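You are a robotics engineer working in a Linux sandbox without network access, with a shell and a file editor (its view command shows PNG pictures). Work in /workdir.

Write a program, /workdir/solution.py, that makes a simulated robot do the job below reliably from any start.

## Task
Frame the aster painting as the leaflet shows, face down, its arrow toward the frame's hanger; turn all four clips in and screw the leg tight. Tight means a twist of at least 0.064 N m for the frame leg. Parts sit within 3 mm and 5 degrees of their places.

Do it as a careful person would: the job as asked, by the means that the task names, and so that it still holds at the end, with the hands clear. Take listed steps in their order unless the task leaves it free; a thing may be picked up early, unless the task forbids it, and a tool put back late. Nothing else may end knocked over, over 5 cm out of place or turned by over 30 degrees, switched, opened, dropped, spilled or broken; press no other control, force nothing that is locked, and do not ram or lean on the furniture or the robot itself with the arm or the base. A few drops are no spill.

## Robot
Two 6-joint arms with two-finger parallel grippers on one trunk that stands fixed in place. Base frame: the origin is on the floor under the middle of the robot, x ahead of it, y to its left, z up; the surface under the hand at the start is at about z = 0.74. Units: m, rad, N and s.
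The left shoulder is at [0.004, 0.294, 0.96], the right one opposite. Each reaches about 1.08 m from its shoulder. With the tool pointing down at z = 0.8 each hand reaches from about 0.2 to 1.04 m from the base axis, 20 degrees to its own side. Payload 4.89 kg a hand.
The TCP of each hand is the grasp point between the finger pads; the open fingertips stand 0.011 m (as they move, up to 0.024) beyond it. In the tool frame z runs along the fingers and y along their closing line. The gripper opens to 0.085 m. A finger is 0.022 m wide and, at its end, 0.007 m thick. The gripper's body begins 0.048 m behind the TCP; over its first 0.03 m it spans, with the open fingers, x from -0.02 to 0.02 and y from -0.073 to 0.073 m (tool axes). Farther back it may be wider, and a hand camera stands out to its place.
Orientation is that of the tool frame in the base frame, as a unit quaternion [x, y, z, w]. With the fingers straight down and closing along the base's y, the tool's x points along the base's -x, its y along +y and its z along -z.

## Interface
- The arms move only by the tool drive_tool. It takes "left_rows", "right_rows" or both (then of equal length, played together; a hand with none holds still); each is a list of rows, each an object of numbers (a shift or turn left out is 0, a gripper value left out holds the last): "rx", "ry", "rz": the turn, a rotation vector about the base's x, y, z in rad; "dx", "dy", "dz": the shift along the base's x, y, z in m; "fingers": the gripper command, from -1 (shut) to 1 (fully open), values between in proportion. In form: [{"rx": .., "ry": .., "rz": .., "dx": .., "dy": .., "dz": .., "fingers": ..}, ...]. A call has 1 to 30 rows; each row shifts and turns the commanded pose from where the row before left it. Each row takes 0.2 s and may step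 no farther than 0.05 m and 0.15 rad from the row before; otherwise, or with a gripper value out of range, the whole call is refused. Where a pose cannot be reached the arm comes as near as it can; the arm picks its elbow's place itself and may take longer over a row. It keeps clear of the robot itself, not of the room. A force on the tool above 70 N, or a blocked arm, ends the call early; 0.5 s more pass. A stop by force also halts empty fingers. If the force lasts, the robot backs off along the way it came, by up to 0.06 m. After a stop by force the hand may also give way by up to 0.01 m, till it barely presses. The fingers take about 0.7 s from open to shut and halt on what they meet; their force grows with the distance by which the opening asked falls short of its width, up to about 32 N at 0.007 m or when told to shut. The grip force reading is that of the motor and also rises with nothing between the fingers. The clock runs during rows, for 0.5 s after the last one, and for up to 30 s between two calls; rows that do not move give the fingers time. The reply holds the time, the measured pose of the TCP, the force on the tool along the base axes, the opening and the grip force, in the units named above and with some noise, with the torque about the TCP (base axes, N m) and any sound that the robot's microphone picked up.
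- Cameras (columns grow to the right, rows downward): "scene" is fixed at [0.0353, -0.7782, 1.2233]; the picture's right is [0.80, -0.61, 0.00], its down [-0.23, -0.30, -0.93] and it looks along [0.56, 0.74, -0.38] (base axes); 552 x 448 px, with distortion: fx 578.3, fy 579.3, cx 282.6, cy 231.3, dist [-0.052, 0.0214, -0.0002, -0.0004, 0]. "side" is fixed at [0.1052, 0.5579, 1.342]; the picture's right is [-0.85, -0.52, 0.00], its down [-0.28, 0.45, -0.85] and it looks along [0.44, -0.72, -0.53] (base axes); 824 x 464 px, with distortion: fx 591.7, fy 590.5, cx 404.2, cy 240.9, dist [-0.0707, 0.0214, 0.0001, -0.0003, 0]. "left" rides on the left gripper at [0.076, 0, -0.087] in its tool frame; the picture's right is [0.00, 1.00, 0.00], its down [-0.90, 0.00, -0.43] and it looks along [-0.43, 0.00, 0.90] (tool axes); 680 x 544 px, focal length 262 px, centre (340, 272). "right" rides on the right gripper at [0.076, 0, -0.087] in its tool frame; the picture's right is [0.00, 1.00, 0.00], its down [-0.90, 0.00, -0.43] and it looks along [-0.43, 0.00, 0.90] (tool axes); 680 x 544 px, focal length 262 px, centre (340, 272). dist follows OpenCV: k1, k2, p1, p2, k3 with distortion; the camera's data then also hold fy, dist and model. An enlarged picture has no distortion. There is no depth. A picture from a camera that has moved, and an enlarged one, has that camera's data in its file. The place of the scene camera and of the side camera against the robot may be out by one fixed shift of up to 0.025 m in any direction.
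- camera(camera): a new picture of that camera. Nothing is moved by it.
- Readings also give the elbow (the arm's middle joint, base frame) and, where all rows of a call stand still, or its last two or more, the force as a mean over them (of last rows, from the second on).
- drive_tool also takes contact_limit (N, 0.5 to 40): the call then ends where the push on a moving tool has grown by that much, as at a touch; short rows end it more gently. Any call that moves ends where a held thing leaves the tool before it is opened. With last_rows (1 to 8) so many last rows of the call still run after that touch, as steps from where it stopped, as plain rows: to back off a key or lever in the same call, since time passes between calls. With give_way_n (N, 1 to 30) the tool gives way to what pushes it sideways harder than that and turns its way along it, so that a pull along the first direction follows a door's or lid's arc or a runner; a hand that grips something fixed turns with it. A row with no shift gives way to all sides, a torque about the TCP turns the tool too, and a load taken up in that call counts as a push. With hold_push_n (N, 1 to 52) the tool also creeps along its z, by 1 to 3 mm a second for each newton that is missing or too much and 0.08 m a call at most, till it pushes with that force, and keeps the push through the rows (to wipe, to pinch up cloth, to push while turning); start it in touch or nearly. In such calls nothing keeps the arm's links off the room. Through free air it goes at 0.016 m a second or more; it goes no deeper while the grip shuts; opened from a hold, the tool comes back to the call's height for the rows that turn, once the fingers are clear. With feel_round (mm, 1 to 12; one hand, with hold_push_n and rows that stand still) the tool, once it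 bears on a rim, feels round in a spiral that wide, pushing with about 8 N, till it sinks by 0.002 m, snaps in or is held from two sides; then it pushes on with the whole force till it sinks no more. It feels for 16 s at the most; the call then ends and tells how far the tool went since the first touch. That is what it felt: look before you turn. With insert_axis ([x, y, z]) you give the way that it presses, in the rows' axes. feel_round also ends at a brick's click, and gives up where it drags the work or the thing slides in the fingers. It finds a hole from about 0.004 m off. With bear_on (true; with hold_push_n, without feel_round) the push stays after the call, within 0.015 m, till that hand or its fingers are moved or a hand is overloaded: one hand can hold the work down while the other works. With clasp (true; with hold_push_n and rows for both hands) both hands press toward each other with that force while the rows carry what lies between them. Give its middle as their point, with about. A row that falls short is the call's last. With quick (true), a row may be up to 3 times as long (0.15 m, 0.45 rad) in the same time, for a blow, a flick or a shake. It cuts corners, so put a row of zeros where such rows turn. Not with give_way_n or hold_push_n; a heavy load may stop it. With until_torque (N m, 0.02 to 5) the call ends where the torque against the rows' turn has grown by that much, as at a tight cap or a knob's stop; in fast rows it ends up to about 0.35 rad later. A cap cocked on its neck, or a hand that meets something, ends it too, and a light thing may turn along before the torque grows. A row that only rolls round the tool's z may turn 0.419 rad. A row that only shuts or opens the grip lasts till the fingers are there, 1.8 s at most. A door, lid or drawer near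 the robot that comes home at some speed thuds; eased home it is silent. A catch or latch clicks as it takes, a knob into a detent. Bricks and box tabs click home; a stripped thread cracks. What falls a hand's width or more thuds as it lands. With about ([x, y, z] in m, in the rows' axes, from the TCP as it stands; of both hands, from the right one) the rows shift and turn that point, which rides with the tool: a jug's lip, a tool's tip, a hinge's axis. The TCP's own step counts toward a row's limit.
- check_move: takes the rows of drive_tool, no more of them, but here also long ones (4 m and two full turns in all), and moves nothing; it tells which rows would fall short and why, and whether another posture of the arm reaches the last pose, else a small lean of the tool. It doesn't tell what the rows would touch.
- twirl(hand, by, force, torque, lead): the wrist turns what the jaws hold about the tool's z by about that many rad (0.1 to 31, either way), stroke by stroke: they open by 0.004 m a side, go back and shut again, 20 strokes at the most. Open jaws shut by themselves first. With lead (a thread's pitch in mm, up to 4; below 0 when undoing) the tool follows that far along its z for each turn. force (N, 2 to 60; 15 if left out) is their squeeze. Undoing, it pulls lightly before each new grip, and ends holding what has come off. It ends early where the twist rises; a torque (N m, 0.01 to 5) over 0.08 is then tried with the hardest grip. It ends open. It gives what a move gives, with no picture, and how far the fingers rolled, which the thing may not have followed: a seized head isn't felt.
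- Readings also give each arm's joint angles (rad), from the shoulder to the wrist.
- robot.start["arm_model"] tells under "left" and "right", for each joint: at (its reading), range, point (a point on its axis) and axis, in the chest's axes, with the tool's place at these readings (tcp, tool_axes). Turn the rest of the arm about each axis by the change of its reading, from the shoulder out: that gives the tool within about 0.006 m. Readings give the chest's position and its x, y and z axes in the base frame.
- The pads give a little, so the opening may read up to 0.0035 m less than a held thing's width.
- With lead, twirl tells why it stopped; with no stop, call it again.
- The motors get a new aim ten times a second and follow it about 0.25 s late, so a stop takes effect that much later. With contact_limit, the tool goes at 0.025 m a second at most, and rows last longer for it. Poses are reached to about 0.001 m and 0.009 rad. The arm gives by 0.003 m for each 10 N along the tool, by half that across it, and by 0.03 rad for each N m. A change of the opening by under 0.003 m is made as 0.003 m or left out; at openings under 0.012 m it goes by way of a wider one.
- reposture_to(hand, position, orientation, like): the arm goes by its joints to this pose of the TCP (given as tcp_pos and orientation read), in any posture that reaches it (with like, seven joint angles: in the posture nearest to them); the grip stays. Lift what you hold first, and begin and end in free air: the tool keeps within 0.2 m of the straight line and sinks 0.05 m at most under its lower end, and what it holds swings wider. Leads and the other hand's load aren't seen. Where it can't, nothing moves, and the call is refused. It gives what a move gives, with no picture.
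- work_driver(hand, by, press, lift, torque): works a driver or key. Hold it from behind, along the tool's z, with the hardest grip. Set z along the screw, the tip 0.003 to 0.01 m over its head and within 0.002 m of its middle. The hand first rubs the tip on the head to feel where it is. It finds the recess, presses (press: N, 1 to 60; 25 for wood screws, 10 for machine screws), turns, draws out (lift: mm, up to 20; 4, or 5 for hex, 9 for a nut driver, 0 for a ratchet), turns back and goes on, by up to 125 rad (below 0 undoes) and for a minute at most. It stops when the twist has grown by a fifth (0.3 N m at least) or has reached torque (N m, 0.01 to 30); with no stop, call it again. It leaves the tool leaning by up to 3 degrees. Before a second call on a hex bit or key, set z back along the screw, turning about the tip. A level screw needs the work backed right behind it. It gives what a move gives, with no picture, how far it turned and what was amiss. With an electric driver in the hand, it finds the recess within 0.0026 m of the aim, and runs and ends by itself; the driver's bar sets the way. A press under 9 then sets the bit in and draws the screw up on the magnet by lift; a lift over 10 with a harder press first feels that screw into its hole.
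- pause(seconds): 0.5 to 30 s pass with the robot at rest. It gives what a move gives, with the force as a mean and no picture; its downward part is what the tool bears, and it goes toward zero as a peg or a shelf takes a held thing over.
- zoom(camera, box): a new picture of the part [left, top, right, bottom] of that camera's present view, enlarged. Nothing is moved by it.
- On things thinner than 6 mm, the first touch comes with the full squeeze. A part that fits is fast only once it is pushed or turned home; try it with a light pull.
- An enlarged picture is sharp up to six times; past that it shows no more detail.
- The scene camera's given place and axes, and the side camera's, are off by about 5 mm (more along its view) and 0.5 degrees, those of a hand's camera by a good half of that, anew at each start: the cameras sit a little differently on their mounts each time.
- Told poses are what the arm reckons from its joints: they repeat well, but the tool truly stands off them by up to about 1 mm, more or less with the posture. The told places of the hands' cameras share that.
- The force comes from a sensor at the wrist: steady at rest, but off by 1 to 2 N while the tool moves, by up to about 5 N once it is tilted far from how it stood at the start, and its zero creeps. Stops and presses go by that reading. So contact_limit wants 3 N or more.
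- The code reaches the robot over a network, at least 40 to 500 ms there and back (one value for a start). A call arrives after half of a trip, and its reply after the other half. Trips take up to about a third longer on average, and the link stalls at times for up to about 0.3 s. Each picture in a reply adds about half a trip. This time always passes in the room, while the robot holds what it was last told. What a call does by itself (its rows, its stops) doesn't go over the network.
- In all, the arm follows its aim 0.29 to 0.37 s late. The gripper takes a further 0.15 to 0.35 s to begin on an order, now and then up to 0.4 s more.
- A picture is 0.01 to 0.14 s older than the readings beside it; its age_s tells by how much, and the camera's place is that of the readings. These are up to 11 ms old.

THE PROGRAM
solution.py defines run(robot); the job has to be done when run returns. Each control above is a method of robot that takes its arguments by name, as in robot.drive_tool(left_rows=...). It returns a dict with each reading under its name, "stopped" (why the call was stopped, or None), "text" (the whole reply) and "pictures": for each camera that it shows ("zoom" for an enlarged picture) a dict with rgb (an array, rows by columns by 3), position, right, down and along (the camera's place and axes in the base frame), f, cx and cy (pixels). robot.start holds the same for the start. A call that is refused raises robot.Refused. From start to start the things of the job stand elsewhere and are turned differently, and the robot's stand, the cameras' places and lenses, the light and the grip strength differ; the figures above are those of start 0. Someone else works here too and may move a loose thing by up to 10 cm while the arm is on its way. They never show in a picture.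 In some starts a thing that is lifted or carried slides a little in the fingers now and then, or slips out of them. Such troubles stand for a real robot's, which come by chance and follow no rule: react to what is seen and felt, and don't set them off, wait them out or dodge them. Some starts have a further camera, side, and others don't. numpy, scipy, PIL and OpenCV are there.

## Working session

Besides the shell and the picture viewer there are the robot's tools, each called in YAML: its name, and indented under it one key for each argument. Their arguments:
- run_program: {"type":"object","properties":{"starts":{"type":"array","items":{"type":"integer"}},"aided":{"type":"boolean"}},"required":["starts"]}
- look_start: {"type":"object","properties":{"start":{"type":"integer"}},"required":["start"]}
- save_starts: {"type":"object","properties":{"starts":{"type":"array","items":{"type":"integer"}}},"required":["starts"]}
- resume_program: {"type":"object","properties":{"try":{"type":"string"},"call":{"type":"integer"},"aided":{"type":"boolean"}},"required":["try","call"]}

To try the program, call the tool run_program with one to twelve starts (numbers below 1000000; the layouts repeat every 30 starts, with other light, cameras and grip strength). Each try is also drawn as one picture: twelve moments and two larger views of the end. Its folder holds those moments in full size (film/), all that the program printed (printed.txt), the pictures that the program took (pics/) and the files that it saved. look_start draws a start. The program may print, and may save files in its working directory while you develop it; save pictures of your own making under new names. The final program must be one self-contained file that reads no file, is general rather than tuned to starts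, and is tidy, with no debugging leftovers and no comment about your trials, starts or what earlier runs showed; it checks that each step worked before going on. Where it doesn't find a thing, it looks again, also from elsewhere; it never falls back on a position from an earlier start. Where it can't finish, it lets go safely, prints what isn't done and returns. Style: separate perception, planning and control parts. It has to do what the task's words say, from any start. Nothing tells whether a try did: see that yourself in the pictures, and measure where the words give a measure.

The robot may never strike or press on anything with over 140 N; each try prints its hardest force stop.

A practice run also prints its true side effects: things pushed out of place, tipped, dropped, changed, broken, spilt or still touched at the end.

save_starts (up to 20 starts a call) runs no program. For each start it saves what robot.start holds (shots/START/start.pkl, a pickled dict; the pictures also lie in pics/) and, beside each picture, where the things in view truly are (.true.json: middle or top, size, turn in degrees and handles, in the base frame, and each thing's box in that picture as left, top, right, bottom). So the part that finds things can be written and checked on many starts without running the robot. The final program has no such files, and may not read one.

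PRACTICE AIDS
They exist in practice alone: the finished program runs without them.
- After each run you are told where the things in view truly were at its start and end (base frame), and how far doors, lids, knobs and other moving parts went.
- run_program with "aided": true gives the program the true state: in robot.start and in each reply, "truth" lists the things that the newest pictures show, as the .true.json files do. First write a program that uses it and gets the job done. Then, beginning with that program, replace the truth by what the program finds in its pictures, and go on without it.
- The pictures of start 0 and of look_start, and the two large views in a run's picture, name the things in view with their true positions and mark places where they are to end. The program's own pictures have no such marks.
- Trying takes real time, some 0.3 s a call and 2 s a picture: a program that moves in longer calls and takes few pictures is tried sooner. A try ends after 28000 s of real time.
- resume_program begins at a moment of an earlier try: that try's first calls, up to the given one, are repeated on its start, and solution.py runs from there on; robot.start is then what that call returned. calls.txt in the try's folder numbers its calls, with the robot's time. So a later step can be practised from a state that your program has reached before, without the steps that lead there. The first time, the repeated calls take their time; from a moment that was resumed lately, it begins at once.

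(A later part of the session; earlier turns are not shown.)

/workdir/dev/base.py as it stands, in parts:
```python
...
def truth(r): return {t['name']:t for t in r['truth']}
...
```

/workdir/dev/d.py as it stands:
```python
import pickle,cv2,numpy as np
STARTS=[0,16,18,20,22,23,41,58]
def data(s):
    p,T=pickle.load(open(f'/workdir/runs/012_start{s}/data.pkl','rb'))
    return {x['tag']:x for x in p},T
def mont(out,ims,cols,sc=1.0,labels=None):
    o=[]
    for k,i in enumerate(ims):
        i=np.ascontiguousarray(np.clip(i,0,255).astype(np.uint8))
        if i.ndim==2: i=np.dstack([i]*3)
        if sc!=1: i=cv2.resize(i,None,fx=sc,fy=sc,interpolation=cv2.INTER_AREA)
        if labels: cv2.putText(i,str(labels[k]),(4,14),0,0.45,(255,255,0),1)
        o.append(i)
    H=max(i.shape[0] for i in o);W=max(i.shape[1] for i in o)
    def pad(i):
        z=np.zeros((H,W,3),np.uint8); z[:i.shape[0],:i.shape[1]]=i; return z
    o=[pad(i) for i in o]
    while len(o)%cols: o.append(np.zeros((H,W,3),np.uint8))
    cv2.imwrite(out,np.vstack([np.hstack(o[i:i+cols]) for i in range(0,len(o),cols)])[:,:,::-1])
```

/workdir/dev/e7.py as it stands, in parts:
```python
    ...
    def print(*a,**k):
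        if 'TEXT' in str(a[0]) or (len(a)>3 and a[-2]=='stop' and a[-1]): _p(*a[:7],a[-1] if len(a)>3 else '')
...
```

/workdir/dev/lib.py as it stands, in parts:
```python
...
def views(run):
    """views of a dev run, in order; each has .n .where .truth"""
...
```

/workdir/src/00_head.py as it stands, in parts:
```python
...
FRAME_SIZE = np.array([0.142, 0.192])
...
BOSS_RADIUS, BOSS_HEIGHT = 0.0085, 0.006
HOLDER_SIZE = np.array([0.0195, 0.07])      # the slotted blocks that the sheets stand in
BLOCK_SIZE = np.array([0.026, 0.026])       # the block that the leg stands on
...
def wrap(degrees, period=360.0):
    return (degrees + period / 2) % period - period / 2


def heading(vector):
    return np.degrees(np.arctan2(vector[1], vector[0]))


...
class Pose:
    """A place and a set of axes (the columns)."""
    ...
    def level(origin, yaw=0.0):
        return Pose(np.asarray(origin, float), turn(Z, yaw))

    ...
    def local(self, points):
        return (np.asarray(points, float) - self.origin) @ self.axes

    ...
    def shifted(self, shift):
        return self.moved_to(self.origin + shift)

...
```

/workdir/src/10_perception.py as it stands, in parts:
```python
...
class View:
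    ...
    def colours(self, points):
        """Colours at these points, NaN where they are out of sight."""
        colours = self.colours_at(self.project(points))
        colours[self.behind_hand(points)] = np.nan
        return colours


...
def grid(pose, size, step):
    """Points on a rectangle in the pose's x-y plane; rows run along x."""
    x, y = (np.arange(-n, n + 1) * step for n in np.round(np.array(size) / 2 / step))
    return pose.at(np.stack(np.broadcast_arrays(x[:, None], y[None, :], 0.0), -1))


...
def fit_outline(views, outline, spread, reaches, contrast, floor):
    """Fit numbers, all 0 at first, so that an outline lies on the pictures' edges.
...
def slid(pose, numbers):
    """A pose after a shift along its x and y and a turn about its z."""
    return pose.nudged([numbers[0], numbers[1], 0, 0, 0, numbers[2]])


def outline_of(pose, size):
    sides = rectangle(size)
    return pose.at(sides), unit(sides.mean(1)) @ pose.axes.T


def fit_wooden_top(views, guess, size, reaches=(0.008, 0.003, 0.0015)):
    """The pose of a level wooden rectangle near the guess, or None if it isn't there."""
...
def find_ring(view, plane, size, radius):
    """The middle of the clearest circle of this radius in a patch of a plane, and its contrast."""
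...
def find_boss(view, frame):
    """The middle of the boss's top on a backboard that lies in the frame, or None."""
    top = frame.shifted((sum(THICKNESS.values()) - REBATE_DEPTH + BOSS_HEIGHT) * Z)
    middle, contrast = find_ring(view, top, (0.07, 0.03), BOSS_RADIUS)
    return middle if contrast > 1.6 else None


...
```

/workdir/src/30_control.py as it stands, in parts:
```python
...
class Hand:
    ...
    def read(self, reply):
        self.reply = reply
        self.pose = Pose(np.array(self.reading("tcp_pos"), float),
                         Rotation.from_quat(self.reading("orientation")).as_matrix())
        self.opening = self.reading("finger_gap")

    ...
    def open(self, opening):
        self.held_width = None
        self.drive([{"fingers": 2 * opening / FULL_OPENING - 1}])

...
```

View /workdir/tmp/a.png

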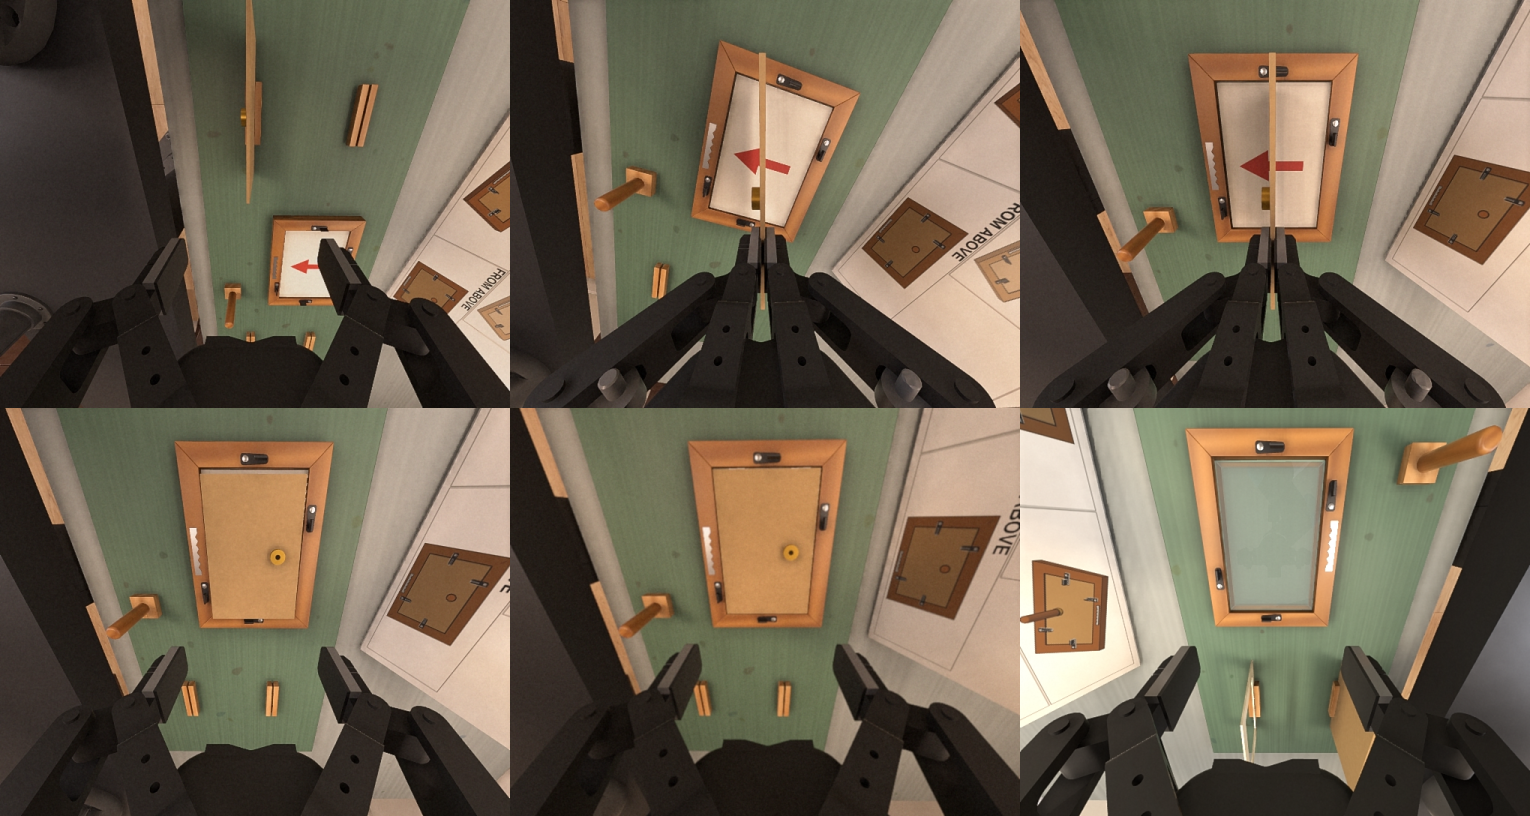

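```bash
cd /workdir && cat > dev/slips.py <<'E'
import re,sys,glob
for f in sum((sorted(glob.glob(f'/workdir/runs/{a}*/log.txt')) for a in sys.argv[1:]),[]):
    L=open(f).read().split('\n'); held=False; out=[]
    for i,l in enumerate(L):
        m=re.match(r'(\d+) (\S+) (\w+) (\w) t(\d+) p\[(.*?)\].*gap ([\d.]+)/',l)
        if not m: continue
        gap=float(m[7]); p=[float(x) for x in m[6].split()]
        if held and gap<0.9: out.append(f'  SLIP {m[1]} {m[2][-40:]} z {p[2]-z0:.0f} dxy {p[0]-p0[0]:.0f},{p[1]-p0[1]:.0f} t+{int(m[5])-t0} {"stop" if "held thing" in l else ""}')
        h=1<gap<3.5 or (13<gap<15.5 and 'leg' in m[2])
        if h and not held: z0=p[2];p0=p;t0=int(m[5])
        held=h and 'clip' not in m[2]
    print(f.split('/')[-2],*out)
E
python3 dev/slips.py 015 016
cat > dev/slide.py <<'E'
from lib import *
import sys
N={'pane':'acrylic pane','mount':'window mount','painting':'aster painting','backboard':'frame backboard','leg':'frame leg'}
for r in sum((sorted(glob.glob(f'/workdir/runs/{a}*')) for a in sys.argv[1:]),[]):
    o=[]
    for v in views(os.path.basename(r)):
        if v.where.endswith('see_frame') and v.m['opening']<0.016 and v.m['opening']>0.001:
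            tool=Pose(*v.m['tool'])
            for k,n in N.items():
                t=v.truth.get(n)
                if t:
                    l=tool.local(t['centre'])*1e3
                    if abs(l[1])<8 and abs(l[0])<40 and l[2]<75: o.append(f"{k[:4]} {l[0]:.0f},{l[1]:.0f},{l[2]:.0f} y{wrap(t['yaw']-heading(tool.x),90):.0f} t{t.get('tilt')}")
    print(os.path.basename(r)[4:],' | '.join(o))
E
cd dev; python3 slide.py 015 016; python3 -c "
from lib import *
print(views('016_start26')[-3].truth['frame backboard'])"
```

```text
015_start5
015_start8
016_start13
016_start14
016_start15
016_start17
016_start19
016_start21
016_start24
016_start25
016_start26   SLIP 93 <lambda>>lay_in>take_sheet z 20 dxy -0,0 t+2 stop
016_start27
016_start28
016_start29
start5 pane -2,-0,57 y0 t90 | moun 1,0,57 y0 t90 | pain -2,-0,56 y-0 t90 | back 24,-3,57 y-0 t90 | leg 1,-0,29 y0 t0
start8 pane 1,-0,58 y-0 t90 | moun 2,-0,56 y-0 t90 | pain 2,-0,57 y0 t90 | back 26,-3,57 y-0 t90 | leg 1,-0,30 y-0 t0
start13 pane 2,0,56 y0 t90 | moun -1,0,57 y0 t90 | pain 2,0,58 y-0 t90 | back 25,-3,56 y-0 t90 | leg 1,-1,29 y1 t0
start14 pane -1,-0,57 y0 t90 | moun -2,-0,57 y-0 t90 | pain -2,1,57 y0 t90 | back 26,-3,57 y0 t90 | leg -1,0,31 y0 t0
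start15 pane -0,-1,58 y-0 t90 | moun 1,-0,56 y-0 t90 | pain -2,-1,57 y-0 t90 | back 25,-3,57 y0 t90 | leg 1,0,30 y-0 t0
start17 pane -1,-0,56 y-0 t90 | moun -1,0,57 y-0 t90 | pain 1,0,56 y0 t90 | back 25,-4,57 y0 t90 | leg 0,0,29 y1 t1
start19 pane 2,-1,57 y0 t90 | moun -2,-1,56 y0 t90 | pain -1,-1,63 y-0 t90 | back 25,-3,56 y0 t90 | leg 0,0,28 y-0 t0
start21 pane -0,0,56 y0 t90 | moun 2,0,57 y-0 t90 | pain 1,0,57 y-0 t90 | back 25,-2,56 y0 t90 | leg -1,0,29 y-0 t0
start24 pane -1,0,57 y-0 t90 | moun -0,0,56 y0 t90 | pain -2,-0,57 y-0 t90 | back 25,-3,57 y0 t90 | leg 1,-1,29 y-0 t1
start25 pane -2,1,56 y0 t90 | moun 0,-0,56 y0 t90 | pain 1,0,57 y-0 t90 | back 24,-3,57 y-0 t90
start26 pane -1,-1,57 y-0 t90 | moun -2,-0,57 y0 t90 | pain -4,-0,56 y-0 t90 | back 24,-3,60 y0 t90
start27 pane -1,1,57 y-0 t90
start28 pane 2,0,57 y1 t90 | moun -2,-0,57 y0 t90 | pain 3,0,71 y0 t90 | back 23,-3,58 y0 t90 | leg -0,-0,29 y-5 t0
start29 pane -0,-0,56 y0 t90 | moun -1,-0,57 y0 t90 | pain -2,0,56 y-0 t90 | back 25,-3,57 y0 t90 | leg 1,-0,29 y0 t0
{'name': 'frame backboard', 'centre': [0.396, 0.063, 0.838], 'size': [0.152, 0.102, 0.009], 'yaw': -73.0, 'tilt': 90, 'foot_top_z': [0.782, 0.894]}
```

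```bash
cd /workdir/dev && sed -i "s/ y{wrap(t\['yaw'\]-heading(tool.x),90):.0f} t{t.get('tilt')}/ h{np.ptp(t.get('foot_top_z',[0]))*1e3:.0f}/" slide.py && python3 slide.py 015 016; sed -n 160,166p ../runs/016_start26/calls.txt | cut -c1-160; grep -E "^(16[2-7]|17[0-3]) " ../runs/016_start26/log.txt | cut -c1-140; grep -B3 -A8 "T aster painting" ../runs/016_start28/log.txt | grep -A9 -B3 "0.82" | cut -c1-150 | head -30
```

```text
start5 pane -2,-0,57 h104 | moun 1,0,57 h103 | pain -2,-0,56 h104 | back 24,-3,57 h103 | leg 1,-0,29 h67
start8 pane 1,-0,58 h102 | moun 2,-0,56 h102 | pain 2,-0,57 h102 | back 26,-3,57 h103 | leg 1,-0,30 h67
start13 pane 2,0,56 h103 | moun -1,0,57 h102 | pain 2,0,58 h103 | back 25,-3,56 h102 | leg 1,-1,29 h67
start14 pane -1,-0,57 h102 | moun -2,-0,57 h102 | pain -2,1,57 h102 | back 26,-3,57 h103 | leg -1,0,31 h67
start15 pane -0,-1,58 h103 | moun 1,-0,56 h104 | pain -2,-1,57 h103 | back 25,-3,57 h102 | leg 1,0,30 h68
start17 pane -1,-0,56 h103 | moun -1,0,57 h103 | pain 1,0,56 h103 | back 25,-4,57 h102 | leg 0,0,29 h67
start19 pane 2,-1,57 h102 | moun -2,-1,56 h102 | pain -1,-1,63 h103 | back 25,-3,56 h103 | leg 0,0,28 h67
start21 pane -0,0,56 h103 | moun 2,0,57 h102 | pain 1,0,57 h102 | back 25,-2,56 h104 | leg -1,0,29 h67
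start24 pane -1,0,57 h102 | moun -0,0,56 h102 | pain -2,-0,57 h102 | back 25,-3,57 h102 | leg 1,-1,29 h67
start25 pane -2,1,56 h102 | moun 0,-0,56 h103 | pain 1,0,57 h103 | back 24,-3,57 h103
start26 pane -1,-1,57 h104 | moun -2,-0,57 h103 | pain -4,-0,56 h102 | back 24,-3,60 h112
start27 pane -1,1,57 h103
start28 pane 2,0,57 h102 | moun -2,-0,57 h103 | pain 3,0,71 h102 | back 23,-3,58 h103 | leg -0,-0,29 h67
start29 pane -0,-0,56 h103 | moun -1,-0,57 h103 | pain -2,0,56 h102 | back 25,-3,57 h103 | leg 1,-0,29 h67
160 351.6 s drive_tool
161 353.2 s drive_tool
162 357.1 s drive_tool
163 357.2 s camera
164 358.6 s drive_tool
165 361.2 s drive_tool
166 362.6 s drive_tool
162 <lambda>>lay_in>lay_down>see_frame>over>carry drive l t357 p[406.4  41.4 897.8] F[0.0, -0.2, -0.5] M[0.01, -0.01, -0.03] gap 2.7/38 q7 -
163 <lambda>>lay_in>lay_down>see_frame camer
164 <lambda>>lay_in>lay_down drive l t359 p[406.4  41.5 879.4] F[0.3, 0.0, 0.0] M[-0.03, 0.06, 0.0] gap 2.7/38 q7 -0.7
165 <lambda>>lay_in>lay_down drive l t361 p[407.   41.1 874.2] F[0.1, 0.4, 0.9] M[0.1, 0.04, -0.01] gap 2.7/38 q7 -0.7 || stopped in row 10 
166 <lambda>>lay_in>lay_down drive l t363 p[407.   41.1 874.2] F[0.1, 0.2, 0.8] M[0.1, 0.05, -0.02] gap 2.7/38 q7 -0.7 || stopped in row 4 (
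167 <lambda>>lay_in>lay_down drive l t365 p[399.7  39.9 875.5] F[0.1, 0.0, -0.4] M[-0.03, 0.02, -0.01] gap 2.7/37 q7 -1.0
170 <lambda>>lay_in>lay_down drive l t370 p[406.7  38.  860.5] F[-0.6, -1.3, -1.0] M[0.19, -0.07, -0.14] gap 2.7/38 q7 -1.2
171 <lambda>>lay_in>lay_down drive l t372 p[406.7  37.9 860.5] F[-0.6, -1.4, -0.3] M[0.22, -0.09, -0.16] gap 20.1/0 q7 -1.2
172 <lambda>>lay_in>lay_down drive l t378 p[461.6  39.3 795.5] F[-0.7, -1.8, -0.5] M[0.26, -0.08, -0.16] gap 20.1/0 q7 -1.2
173 <lambda>>lay_in>lay_down drive l t379 p[461.9  39.1 835.6] F[-0.5, -1.8, -0.6] M[0.26, -0.07, -0.18] gap 20.1/0 q7 -1.2
120 <lambda>>lay_in>take_sheet drive r t269 p[ 480.  -323.   875.6] F[-0.4, -0.3, -0.6] M[0.05, -0.08, -0.01] gap 1.9/38 q7 -1.7
121 <lambda>>lay_in>lay_down>see_frame>over>carry drive r t273 p[450.6 -81.8 898.5] F[0.2, -0.3, 0.0] M[0.05, -0.01, -0.02] gap 1.9/37 q7 -0.8
122 <lambda>>lay_in>lay_down>see_frame camer
      T aster painting [0.449, -0.084, 0.827] -107.0 90
    = fit_wooden_top P([450.7 -79.4 764.4] x[ 1.    -0.003  0.   ] z[0. 0. 1.])
123 <lambda>>lay_in>lay_down drive r t274 p[450.2 -80.3 880.8] F[-0.2, -1.3, 3.8] M[0.09, -0.06, 0.02] gap 1.9/37 q7 -0.8
124 <lambda>>lay_in>lay_down drive r t276 p[450.4 -80.4 880.8] F[0.2, -0.5, 5.7] M[0.04, 0.04, 0.0] gap 1.9/37 q7 -0.8
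125 <lambda>>lay_in>lay_down drive r t277 p[450.6 -80.2 880.8] F[-0.6, -3.0, 10.5] M[-0.18, 0.01, 0.01] gap 1.9/38 q7 -0.8
126 <lambda>>lay_in>lay_down drive r t278 p[450.4 -80.2 880.8] F[-0.1, -0.2, 1.4] M[0.03, -0.03, 0.01] gap 1.9/37 q7 -0.8 || stopped in row 3 (right h
127 <lambda>>lay_in>lay_down drive r t281 p[450.8 -78.8 881.1] F[-0.2, 0.4, 0.0] M[-0.05, -0.05, 0.01] gap 1.9/37 q7 -1.1
128 <lambda>>lay_in>lay_down drive r t283 p[450.6 -82.8 882.2] F[-0.1, 2.0, 0.8] M[0.25, -0.02, 0.0] gap 1.9/38 q7 -1.1
129 <lambda>>lay_in>lay_down camer
      T acrylic pane [0.451, -0.083, 0.755] -90.0 0
```

```bash
cd /workdir && for r in runs/016_start{13,14,15,17,19,21,24,28,29}; do echo -n "${r#runs/016_} "; grep -E "^[0-9]+ fit_leg " $r/log.txt | sed -n '/gap 14/,$p' | tail -n +3 | grep -E "stopped|went|twirl" | sed -E 's/.* (drive|twirl) . t[0-9]+ p\[ *([0-9.]+) +([-0-9.]+) +([0-9.]+) *\].*gap[^|]*\|\|(.*)/\1 \2,\3,\4 \5/; s/stopped in row.*changed.*//; s/the right tool went since the first touch://; s/\| stopped in row . \(right hand\)://; s/; the commanded.*//; s/it sank and bears again, or is held from two sides/SANK/; s/\| strokes: .//; s/\| stopped: the twist.*/TW/; s/fingers rolled: //; s/drive //' | tr '\n' ';' ; echo; done
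```

```text
start13 475.5,17.9,829.2  ;475.,18.1,829.4  ;477.1,17.4,829.1   [0.002, -0.0007, 0.0004]  SANK;twirl 476.1,17.3,829.5  12.566 ;twirl 476.2,16.8,829.4  6.074  TW;
start14 476.1,-84.9,830.6  ;476.6,-84.9,830.5  ;477.1,-85.8,830.4   [0.0006, -0.0009, 0.0]  SANK;twirl 476.7,-85.8,830.3  12.566 ;twirl 475.4,-86.5,830.6  6.283  TW;
start15 424.4,64.6,829.6  ;424.7,64.7,829.5  ;429.4,53.6,829.9   [0.0046, -0.0111, 0.0006];twirl 429.,54.2,831.  12.566 ;twirl 429.7,54.7,832.5  6.336  TW;
start17 476.3,17.7,830.3  ;476.4,18.,829.  ;475.9,17.7,828.9  ;472.7,14.4,828.9   [-0.0032, -0.0031, 0.0001]  SANK;twirl 473.3,14.6,827.8  12.566 ;twirl 473.,14.3,828.3  6.196  TW;
start19 423.,-28.8,828.3  ;423.,-28.7,828.3  ;423.3,-30.7,828.3   [0.0005, -0.002, 0.0002]  SANK;twirl 423.1,-29.7,828.5  12.566 ;twirl 422.3,-30.6,829.3  6.021  TW;
start21 420.6,12.1,828.2  ;420.6,12.1,828.2  ;419.4,6.7,827.5   [-0.0016, -0.0057, -0.0004];twirl 419.9,6.7,827.3  12.566 ;twirl 419.7,6.8,827.9  6.231  TW;
start24 429.1,20.9,829.4  ;429.,20.9,829.3  ;426.6,19.4,828.8   [-0.0024, -0.0014, -0.0001];twirl 425.7,19.7,828.5  12.566 ;twirl 425.7,20.5,829.2  6.126  TW;
start28 470.,-80.5,829.  ;469.9,-80.4,829.1  ;470.8,-82.1,828.8   [0.0009, -0.0017, 0.0001]  SANK;twirl 470.,-82.,828.8  12.566 ;twirl 470.4,-82.9,829.9  6.353  TW;
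start29 423.4,66.,828.9  ;423.4,66.1,828.9  ;424.2,61.2,828.6   [0.0005, -0.005, -0.0001];twirl 424.2,62.1,828.3  12.566 ;twirl 424.5,62.6,829.6  6.039  TW;
```

```bash
cd /workdir/dev && cat > t7.py <<'E'
import re,glob,numpy as np
from lib import *
for r in sorted(glob.glob('/workdir/runs/016*')):
    L=open(r+'/log.txt').read()
    l=[x for x in L.split('\n') if 'find_stands' in x][-1]
    P=[[float(v) for v in (a.split()+b.split())] for a,b in re.findall(r'P\(\[(.*?)\] x\[(.*?)\]',l)]
    vs=views(os.path.basename(r)); T=[v for v in vs if 'survey' in v.where][-1].truth
    c=np.array(T['picture frame']['centre'][:2])*1e3
    o=[]
    for p in P:
        d=np.array(p[:2])-c
        t=min([(-105,-240),(30,-240),(-105,240),(30,240),(-140,-70)],key=lambda t:np.linalg.norm(d-t))
        o.append('%s %.1f,%.1f,%.1f'%(t,*(d-t),np.degrees(p[4])))
    print(r[-7:],*sorted(o),sep=' | ')
E
python3 t7.py | sed 's/(//g; s/)//g'
```

```text
start13 | -105, -240 0.5,1.7,0.0 | -105, 240 -1.0,1.0,0.0 | -140, -70 1.0,2.0,0.0 | 30, -240 1.2,1.0,0.0 | 30, 240 -0.3,3.2,0.0
start14 | -105, -240 0.0,-0.2,0.0 | -105, 240 -0.7,-0.2,0.0 | -140, -70 -0.2,0.0,0.0 | 30, -240 0.0,-1.0,0.0 | 30, 240 0.0,0.5,0.0
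start15 | -105, -240 -0.7,-1.4,0.4 | -105, 240 -0.1,0.1,0.4 | -140, -70 0.2,-0.6,0.4 | 30, -240 -0.7,-2.0,0.4 | 30, 240 -0.1,-0.5,0.4
start17 | -105, -240 0.4,-0.1,0.3 | -105, 240 0.1,0.7,0.3 | -140, -70 0.0,-0.7,0.3 | 30, -240 1.1,-0.1,0.3 | 30, 240 0.8,0.7,0.3
start19 | -105, -240 -0.8,1.5,-0.4 | -105, 240 -1.7,0.8,-0.4 | -140, -70 -0.5,0.5,-0.4 | 30, -240 -0.8,0.5,-0.4 | 30, 240 -0.2,1.2,1.9
start21 | -105, -240 -0.5,1.3,0.0 | -105, 240 -2.0,-1.0,0.0 | -140, -70 -1.5,0.8,0.0 | 30, -240 0.2,0.5,0.0 | 30, 240 -2.0,1.2,0.0
start24 | -105, -240 0.8,0.0,0.0 | -105, 240 -0.7,-0.8,0.0 | -140, -70 0.5,-0.5,0.0 | 30, -240 2.2,-0.7,0.0 | 30, 240 0.0,0.0,0.0
start25 | -105, -240 0.7,0.2,0.0 | -105, 240 0.0,1.0,0.0 | -140, -70 1.2,0.5,0.0 | 30, -240 1.5,-0.5,0.0 | 30, 240 0.7,1.0,0.0
start26 | -105, -240 -2.3,-1.5,-0.6 | -105, 240 -0.3,2.3,1.1 | -140, -70 -1.6,0.6,-0.6 | 30, -240 -1.5,-0.6,-0.6 | 30, 240 -0.5,0.1,-0.6
start27 | -105, -240 -2.5,-0.2,-0.3 | -105, 240 -1.0,-0.2,-0.3 | -140, -70 -0.9,0.3,-0.3 | 30, -240 -1.8,-1.0,-0.3 | 30, 240 -0.2,-0.3,-0.3
start28 | -105, -240 -0.3,1.2,0.0 | -105, 240 -1.8,-0.3,0.0 | -140, -70 0.2,1.5,0.0 | 30, -240 -0.3,2.0,0.0 | 30, 240 -1.0,0.5,0.0
start29 | -105, -240 -0.8,-1.0,0.0 | -105, 240 0.0,-1.0,0.0 | -140, -70 0.5,-0.8,0.0 | 30, -240 0.0,-1.0,0.0 | 30, 240 0.0,-0.3,0.0
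```

```bash
cd /workdir && ls runs/011_start13; for s in 13 4 8; do echo == $s; grep -n -B4 -A1 -m1 "held thing" runs/011_start$s/*.txt | cut -c1-260; done
```

```text
calls.txt
film
film.png
pics
printed.txt
solution.py
== 13
runs/011_start13/printed.txt-1-===== acrylic pane
runs/011_start13/printed.txt-2-   above 10.9 [ 0.4  0.8 93.3] -90.0 90 h 102 gap 0.0255 0.1 frame [0.45, 0.015, 0.757] -90.0
runs/011_start13/printed.txt-3-   shut 14.1 [ 0.2 -0.5 62.3] -90.0 90 h 102 gap 0.002 15.2 frame [0.45, 0.015, 0.757] -90.0
runs/011_start13/printed.txt-4-   lift1 15.7 [ 0.5 -0.5 62.7] -90.0 90 h 102 gap 0.002 15.7 frame [0.45, 0.015, 0.757] -90.0
runs/011_start13/printed.txt:5:right t 17.1 p [ 0.3443 -0.2247  0.9224] err [-0.7  0.3  0.7] stopped in row 1 (right hand): the held thing left the tool; the commanded pose is now the measured one
runs/011_start13/printed.txt-6-   lift2 17.1 [ -0.4  56.2 167.6] -90.0 173 h 15 gap 0.0 16.7 frame [0.45, 0.015, 0.757] -90.0
== 4
runs/011_start4/printed.txt-1-===== acrylic pane
runs/011_start4/printed.txt-2-   above 8.3 [ 0.  -0.1 93.2] -90.0 90 h 102 gap 0.0254 0.0 frame [0.4, 0.015, 0.757] -90.0
runs/011_start4/printed.txt-3-   shut 11.0 [ 0.1 -0.4 63.1] -90.0 90 h 102 gap 0.002 23.2 frame [0.4, 0.015, 0.757] -90.0
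runs/011_start4/printed.txt:4:right t 12.7 p [ 0.2951 -0.225   0.8818] err [0.1 0.  0.1] stopped in row 3 (right hand): the held thing left the tool; the commanded pose is now the measured one
runs/011_start4/printed.txt-5-   lift1 12.7 [ 0.   0.1 82.8] -90.0 90 h 102 gap 0.0 21.5 frame [0.4, 0.015, 0.757] -90.0
== 8
runs/011_start8/printed.txt-11-   END [0.5, 0.016, 0.755] -90.0 0 [0.5, 0.016, 0.757] -90.0
runs/011_start8/printed.txt-12-===== window mount
runs/011_start8/printed.txt-13-   above 43.6 [ 0.5  0.8 93.1] -90.0 90 h 102 gap 0.0256 0.1 frame [0.5, 0.016, 0.757] -90.0
runs/011_start8/printed.txt-14-   shut 46.3 [ 0.6  0.6 62.1] -90.0 90 h 102 gap 0.002 14.2 frame [0.5, 0.016, 0.757] -90.0
runs/011_start8/printed.txt:15:left t 47.9 p [0.5301 0.2558 0.8812] err [ 0.1  0.8 -0.5] stopped in row 3 (left hand): the held thing left the tool; the commanded pose is now the measured one
runs/011_start8/printed.txt-16-   lift1 47.9 [ 0.7  0.4 82.2] -90.0 90 h 102 gap 0.0 16.5 frame [0.5, 0.016, 0.757] -90.0
```

```bash
cd /workdir/dev && cat > t8.py <<'E'
from lib import *
import re
for r in sorted(glob.glob('/workdir/runs/016*')):
    vs=views(os.path.basename(r)); T=[v for v in vs if 'survey' in v.where][-1].truth
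    c=np.array(T['picture frame']['centre'])
    o=[];last=None
    for v in vs:
        if 'take_sheet>measure_stand' in v.where:
            if last and v.n-last<3: continue
            last=v.n; w=v()
            d=(w.camera.origin-c)[:2]*1e3
            t=np.array(min([(-105,-240),(30,-240),(-105,240),(30,240)],key=lambda t:np.linalg.norm(d-t)))
            guess=Pose.level([*w.camera.origin[:2],0.760],0)
            def outline(numbers, view): return *outline_of(slid(guess, numbers), HOLDER_SIZE), view.camera
            n,s=fit_outline([w], outline, (0.01, 0.01, 0.1), (0.005,0.002,0.001), wood_ends, 0.04)
            p=slid(guess,n); e=(p.origin-c)[:2]*1e3-t
            o.append('%.1f,%.1f,%.1f %s'%(*e,heading(p.x),''.join('-' if np.isnan(x) else str(min(int(x*10),9)) for x in s)))
    print(r[-7:],*o,sep=' | ')
E
python3 t8.py
```

```text
start13 | 0.2,1.8,-0.2 9999 | -1.0,1.1,0.4 9897 | 0.5,1.7,0.7 9797 | -0.5,1.0,0.4 9575
start14 | 0.0,-0.7,0.2 9999 | -0.3,-0.1,-0.4 9898 | 0.2,-0.9,-0.2 9897 | -0.2,0.3,0.3 9474
start15 | -0.3,-1.3,-0.3 9998 | 0.2,0.2,0.3 9797 | -0.4,-1.0,-0.3 9797 | 0.3,0.2,-0.1 9424
start17 | 0.7,-0.5,0.6 9998 | 0.0,0.4,0.1 9898 | 0.7,-0.7,0.4 9898 | -0.2,0.5,-0.1 9574
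start19 | -0.6,0.9,-0.7 9998 | -1.0,1.0,0.2 9897 | -0.5,1.2,0.5 9897 | -0.8,0.8,0.2 9575
start21 | -0.8,0.3,0.1 9897 | -1.6,-0.2,0.2 9797 | 0.0,0.4,0.4 9897 | -1.2,-0.2,0.1 9575
start24 | 1.4,-0.5,0.5 9898 | 0.3,-0.8,-0.0 9798 | 1.3,-0.6,0.1 9797 | 0.6,-0.5,0.1 9575
start25 | 1.2,-0.9,0.0 9898 | 0.3,0.5,-0.1 9798 | 1.0,-1.0,-0.0 9898 | 0.8,0.8,-0.0 9474
start26 | -1.4,-1.1,0.3 9898 | 0.1,0.3,0.2 9898 | 0.2,0.8,0.2 9898 | -1.6,-0.7,-0.1 9797 | 0.3,10.1,0.2 9080
start27 | -1.4,0.3,0.1 9898
start28 | 0.7,2.0,0.2 9998 | -0.9,0.2,0.0 9898 | 0.0,1.7,0.4 9798 | -0.7,0.4,-0.1 9474
start29 | -0.5,-1.1,-0.4 9898 | 0.0,-0.4,0.3 9898 | -0.5,-1.2,0.5 9797 | 0.1,-0.2,0.3 9474
```

```bash
cd /workdir/dev && cat > t9.py <<'E'
from lib import *
for r in sorted(glob.glob('/workdir/runs/016*')):
    vs=views(os.path.basename(r)); o=[]
    fr=None
    for v in vs:
        if v.where=='fit_leg>view_frame>see_frame':
            w=v(); c=v.truth['frame backboard']; g=Pose.level([*c['centre'][:2],0.764],c['yaw']+90)
            f=fit_wooden_top([w],g,FRAME_SIZE); b=find_boss(w,f)
            w0=[u for u in vs if u.where=='fit_leg'][0](); b0=find_boss(w0,f)
            top=f.shifted(0.005*Z)
            o.append('boss %s above %s contrast %.1f'%(f.local(b)[:2]*1e3 if b is not None else None,f.local(b0)[:2]*1e3,find_ring(w, top, (0.07, 0.03), BOSS_RADIUS)[1]))
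        if v.where=='fit_leg>measure_stand' and len(o)<2:
            w=v(); guess=Pose.level([*w.camera.origin[:2],0.760],0)
            def outline(numbers, view): return *outline_of(slid(guess, numbers), BLOCK_SIZE), view.camera
            n,s=fit_outline([w], outline, (0.01, 0.01, 0.1), (0.005,0.002,0.001), wood_ends, 0.04)
            p=slid(guess,n); e=(p.origin-v.truth['frame leg']['centre'])[:2]*1e3
            o.append('block %.1f,%.1f,%.1f %s'%(*e,heading(p.x),''.join('-' if np.isnan(x) else str(min(int(x*10),9)) for x in s)))
            last=w
    print(r[-7:],*o,sep=' | ')
mont('../tmp/a.png',[last.raw[60:220,260:420]],1,3)
E
python3 t9.py
```

```text
start13 | boss [25.5   0.85] above [25.5   0.85] contrast 5.8 | block 2.6,-0.6,0.5 9009
start14 | boss [25.93  0.  ] above [26.35 -0.42] contrast 4.8 | block -2.2,-2.9,-0.3 0099
start15 | boss [25.93 -0.  ] above [25.5  -0.43] contrast 6.3 | block -2.6,1.2,-0.2 0990
start17 | boss [25.93  0.85] above [25.5   0.42] contrast 5.0 | block -1.2,-2.5,-0.0 0099
start19 | boss [25.5  -0.85] above [25.93 -0.42] contrast 5.1 | block 1.8,-1.3,-0.7 9009
start21 | boss [25.08 -0.85] above [24.65 -0.42] contrast 6.1 | block -2.9,2.4,-0.0 0990
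start24 | boss [25.07  0.  ] above [25.93  0.42] contrast 6.1 | block -0.5,-2.5,-0.2 0099
start25
start26
start27
start28 | boss [26.35  0.43] above [25.93  0.42] contrast 5.8 | block -2.1,3.9,0.3 0990
start29 | boss [25.93 -0.42] above [25.5  -0.42] contrast 5.2 | block 1.7,-2.9,-0.6 9009
```

```bash
cd /workdir/dev && cat > t10.py <<'E'
from lib import *
ims=[]
for r in ['016_start13','016_start15','016_start21','016_start28']:
    v=[v for v in views(r) if v.where=='fit_leg>measure_stand'][0]; w=v()
    c=v.truth['frame leg']['centre']; guess=Pose.level([*c[:2],0.760],0)
    ims.append(np.nan_to_num(w.colours(grid(guess,(0.05,0.05),0.0002))))
    def outline(numbers, view): return *outline_of(slid(guess, numbers), np.array([.03,.03])+numbers[3:5]), view.camera
    n,s=fit_outline([w], outline, (0.01, 0.01, 0.1,.01,.01), (0.005,0.002,0.001), wood_ends, 0.04)
    print(n*1e3,s)
mont('../tmp/a.png',ims,4,1)
E
python3 t10.py
```

```text
[0.3  1.72 0.05 0.52 0.55] [1. 1. 1. 1.]
[-0.4  -1.03  0.3   0.37  0.41] [1. 1. 1. 1.]
[-0.74  0.18 -0.98  0.28  0.28] [1. 1. 1. 1.]
[0.23 1.64 3.29 0.49 0.54] [1. 1. 1. 1.]
```

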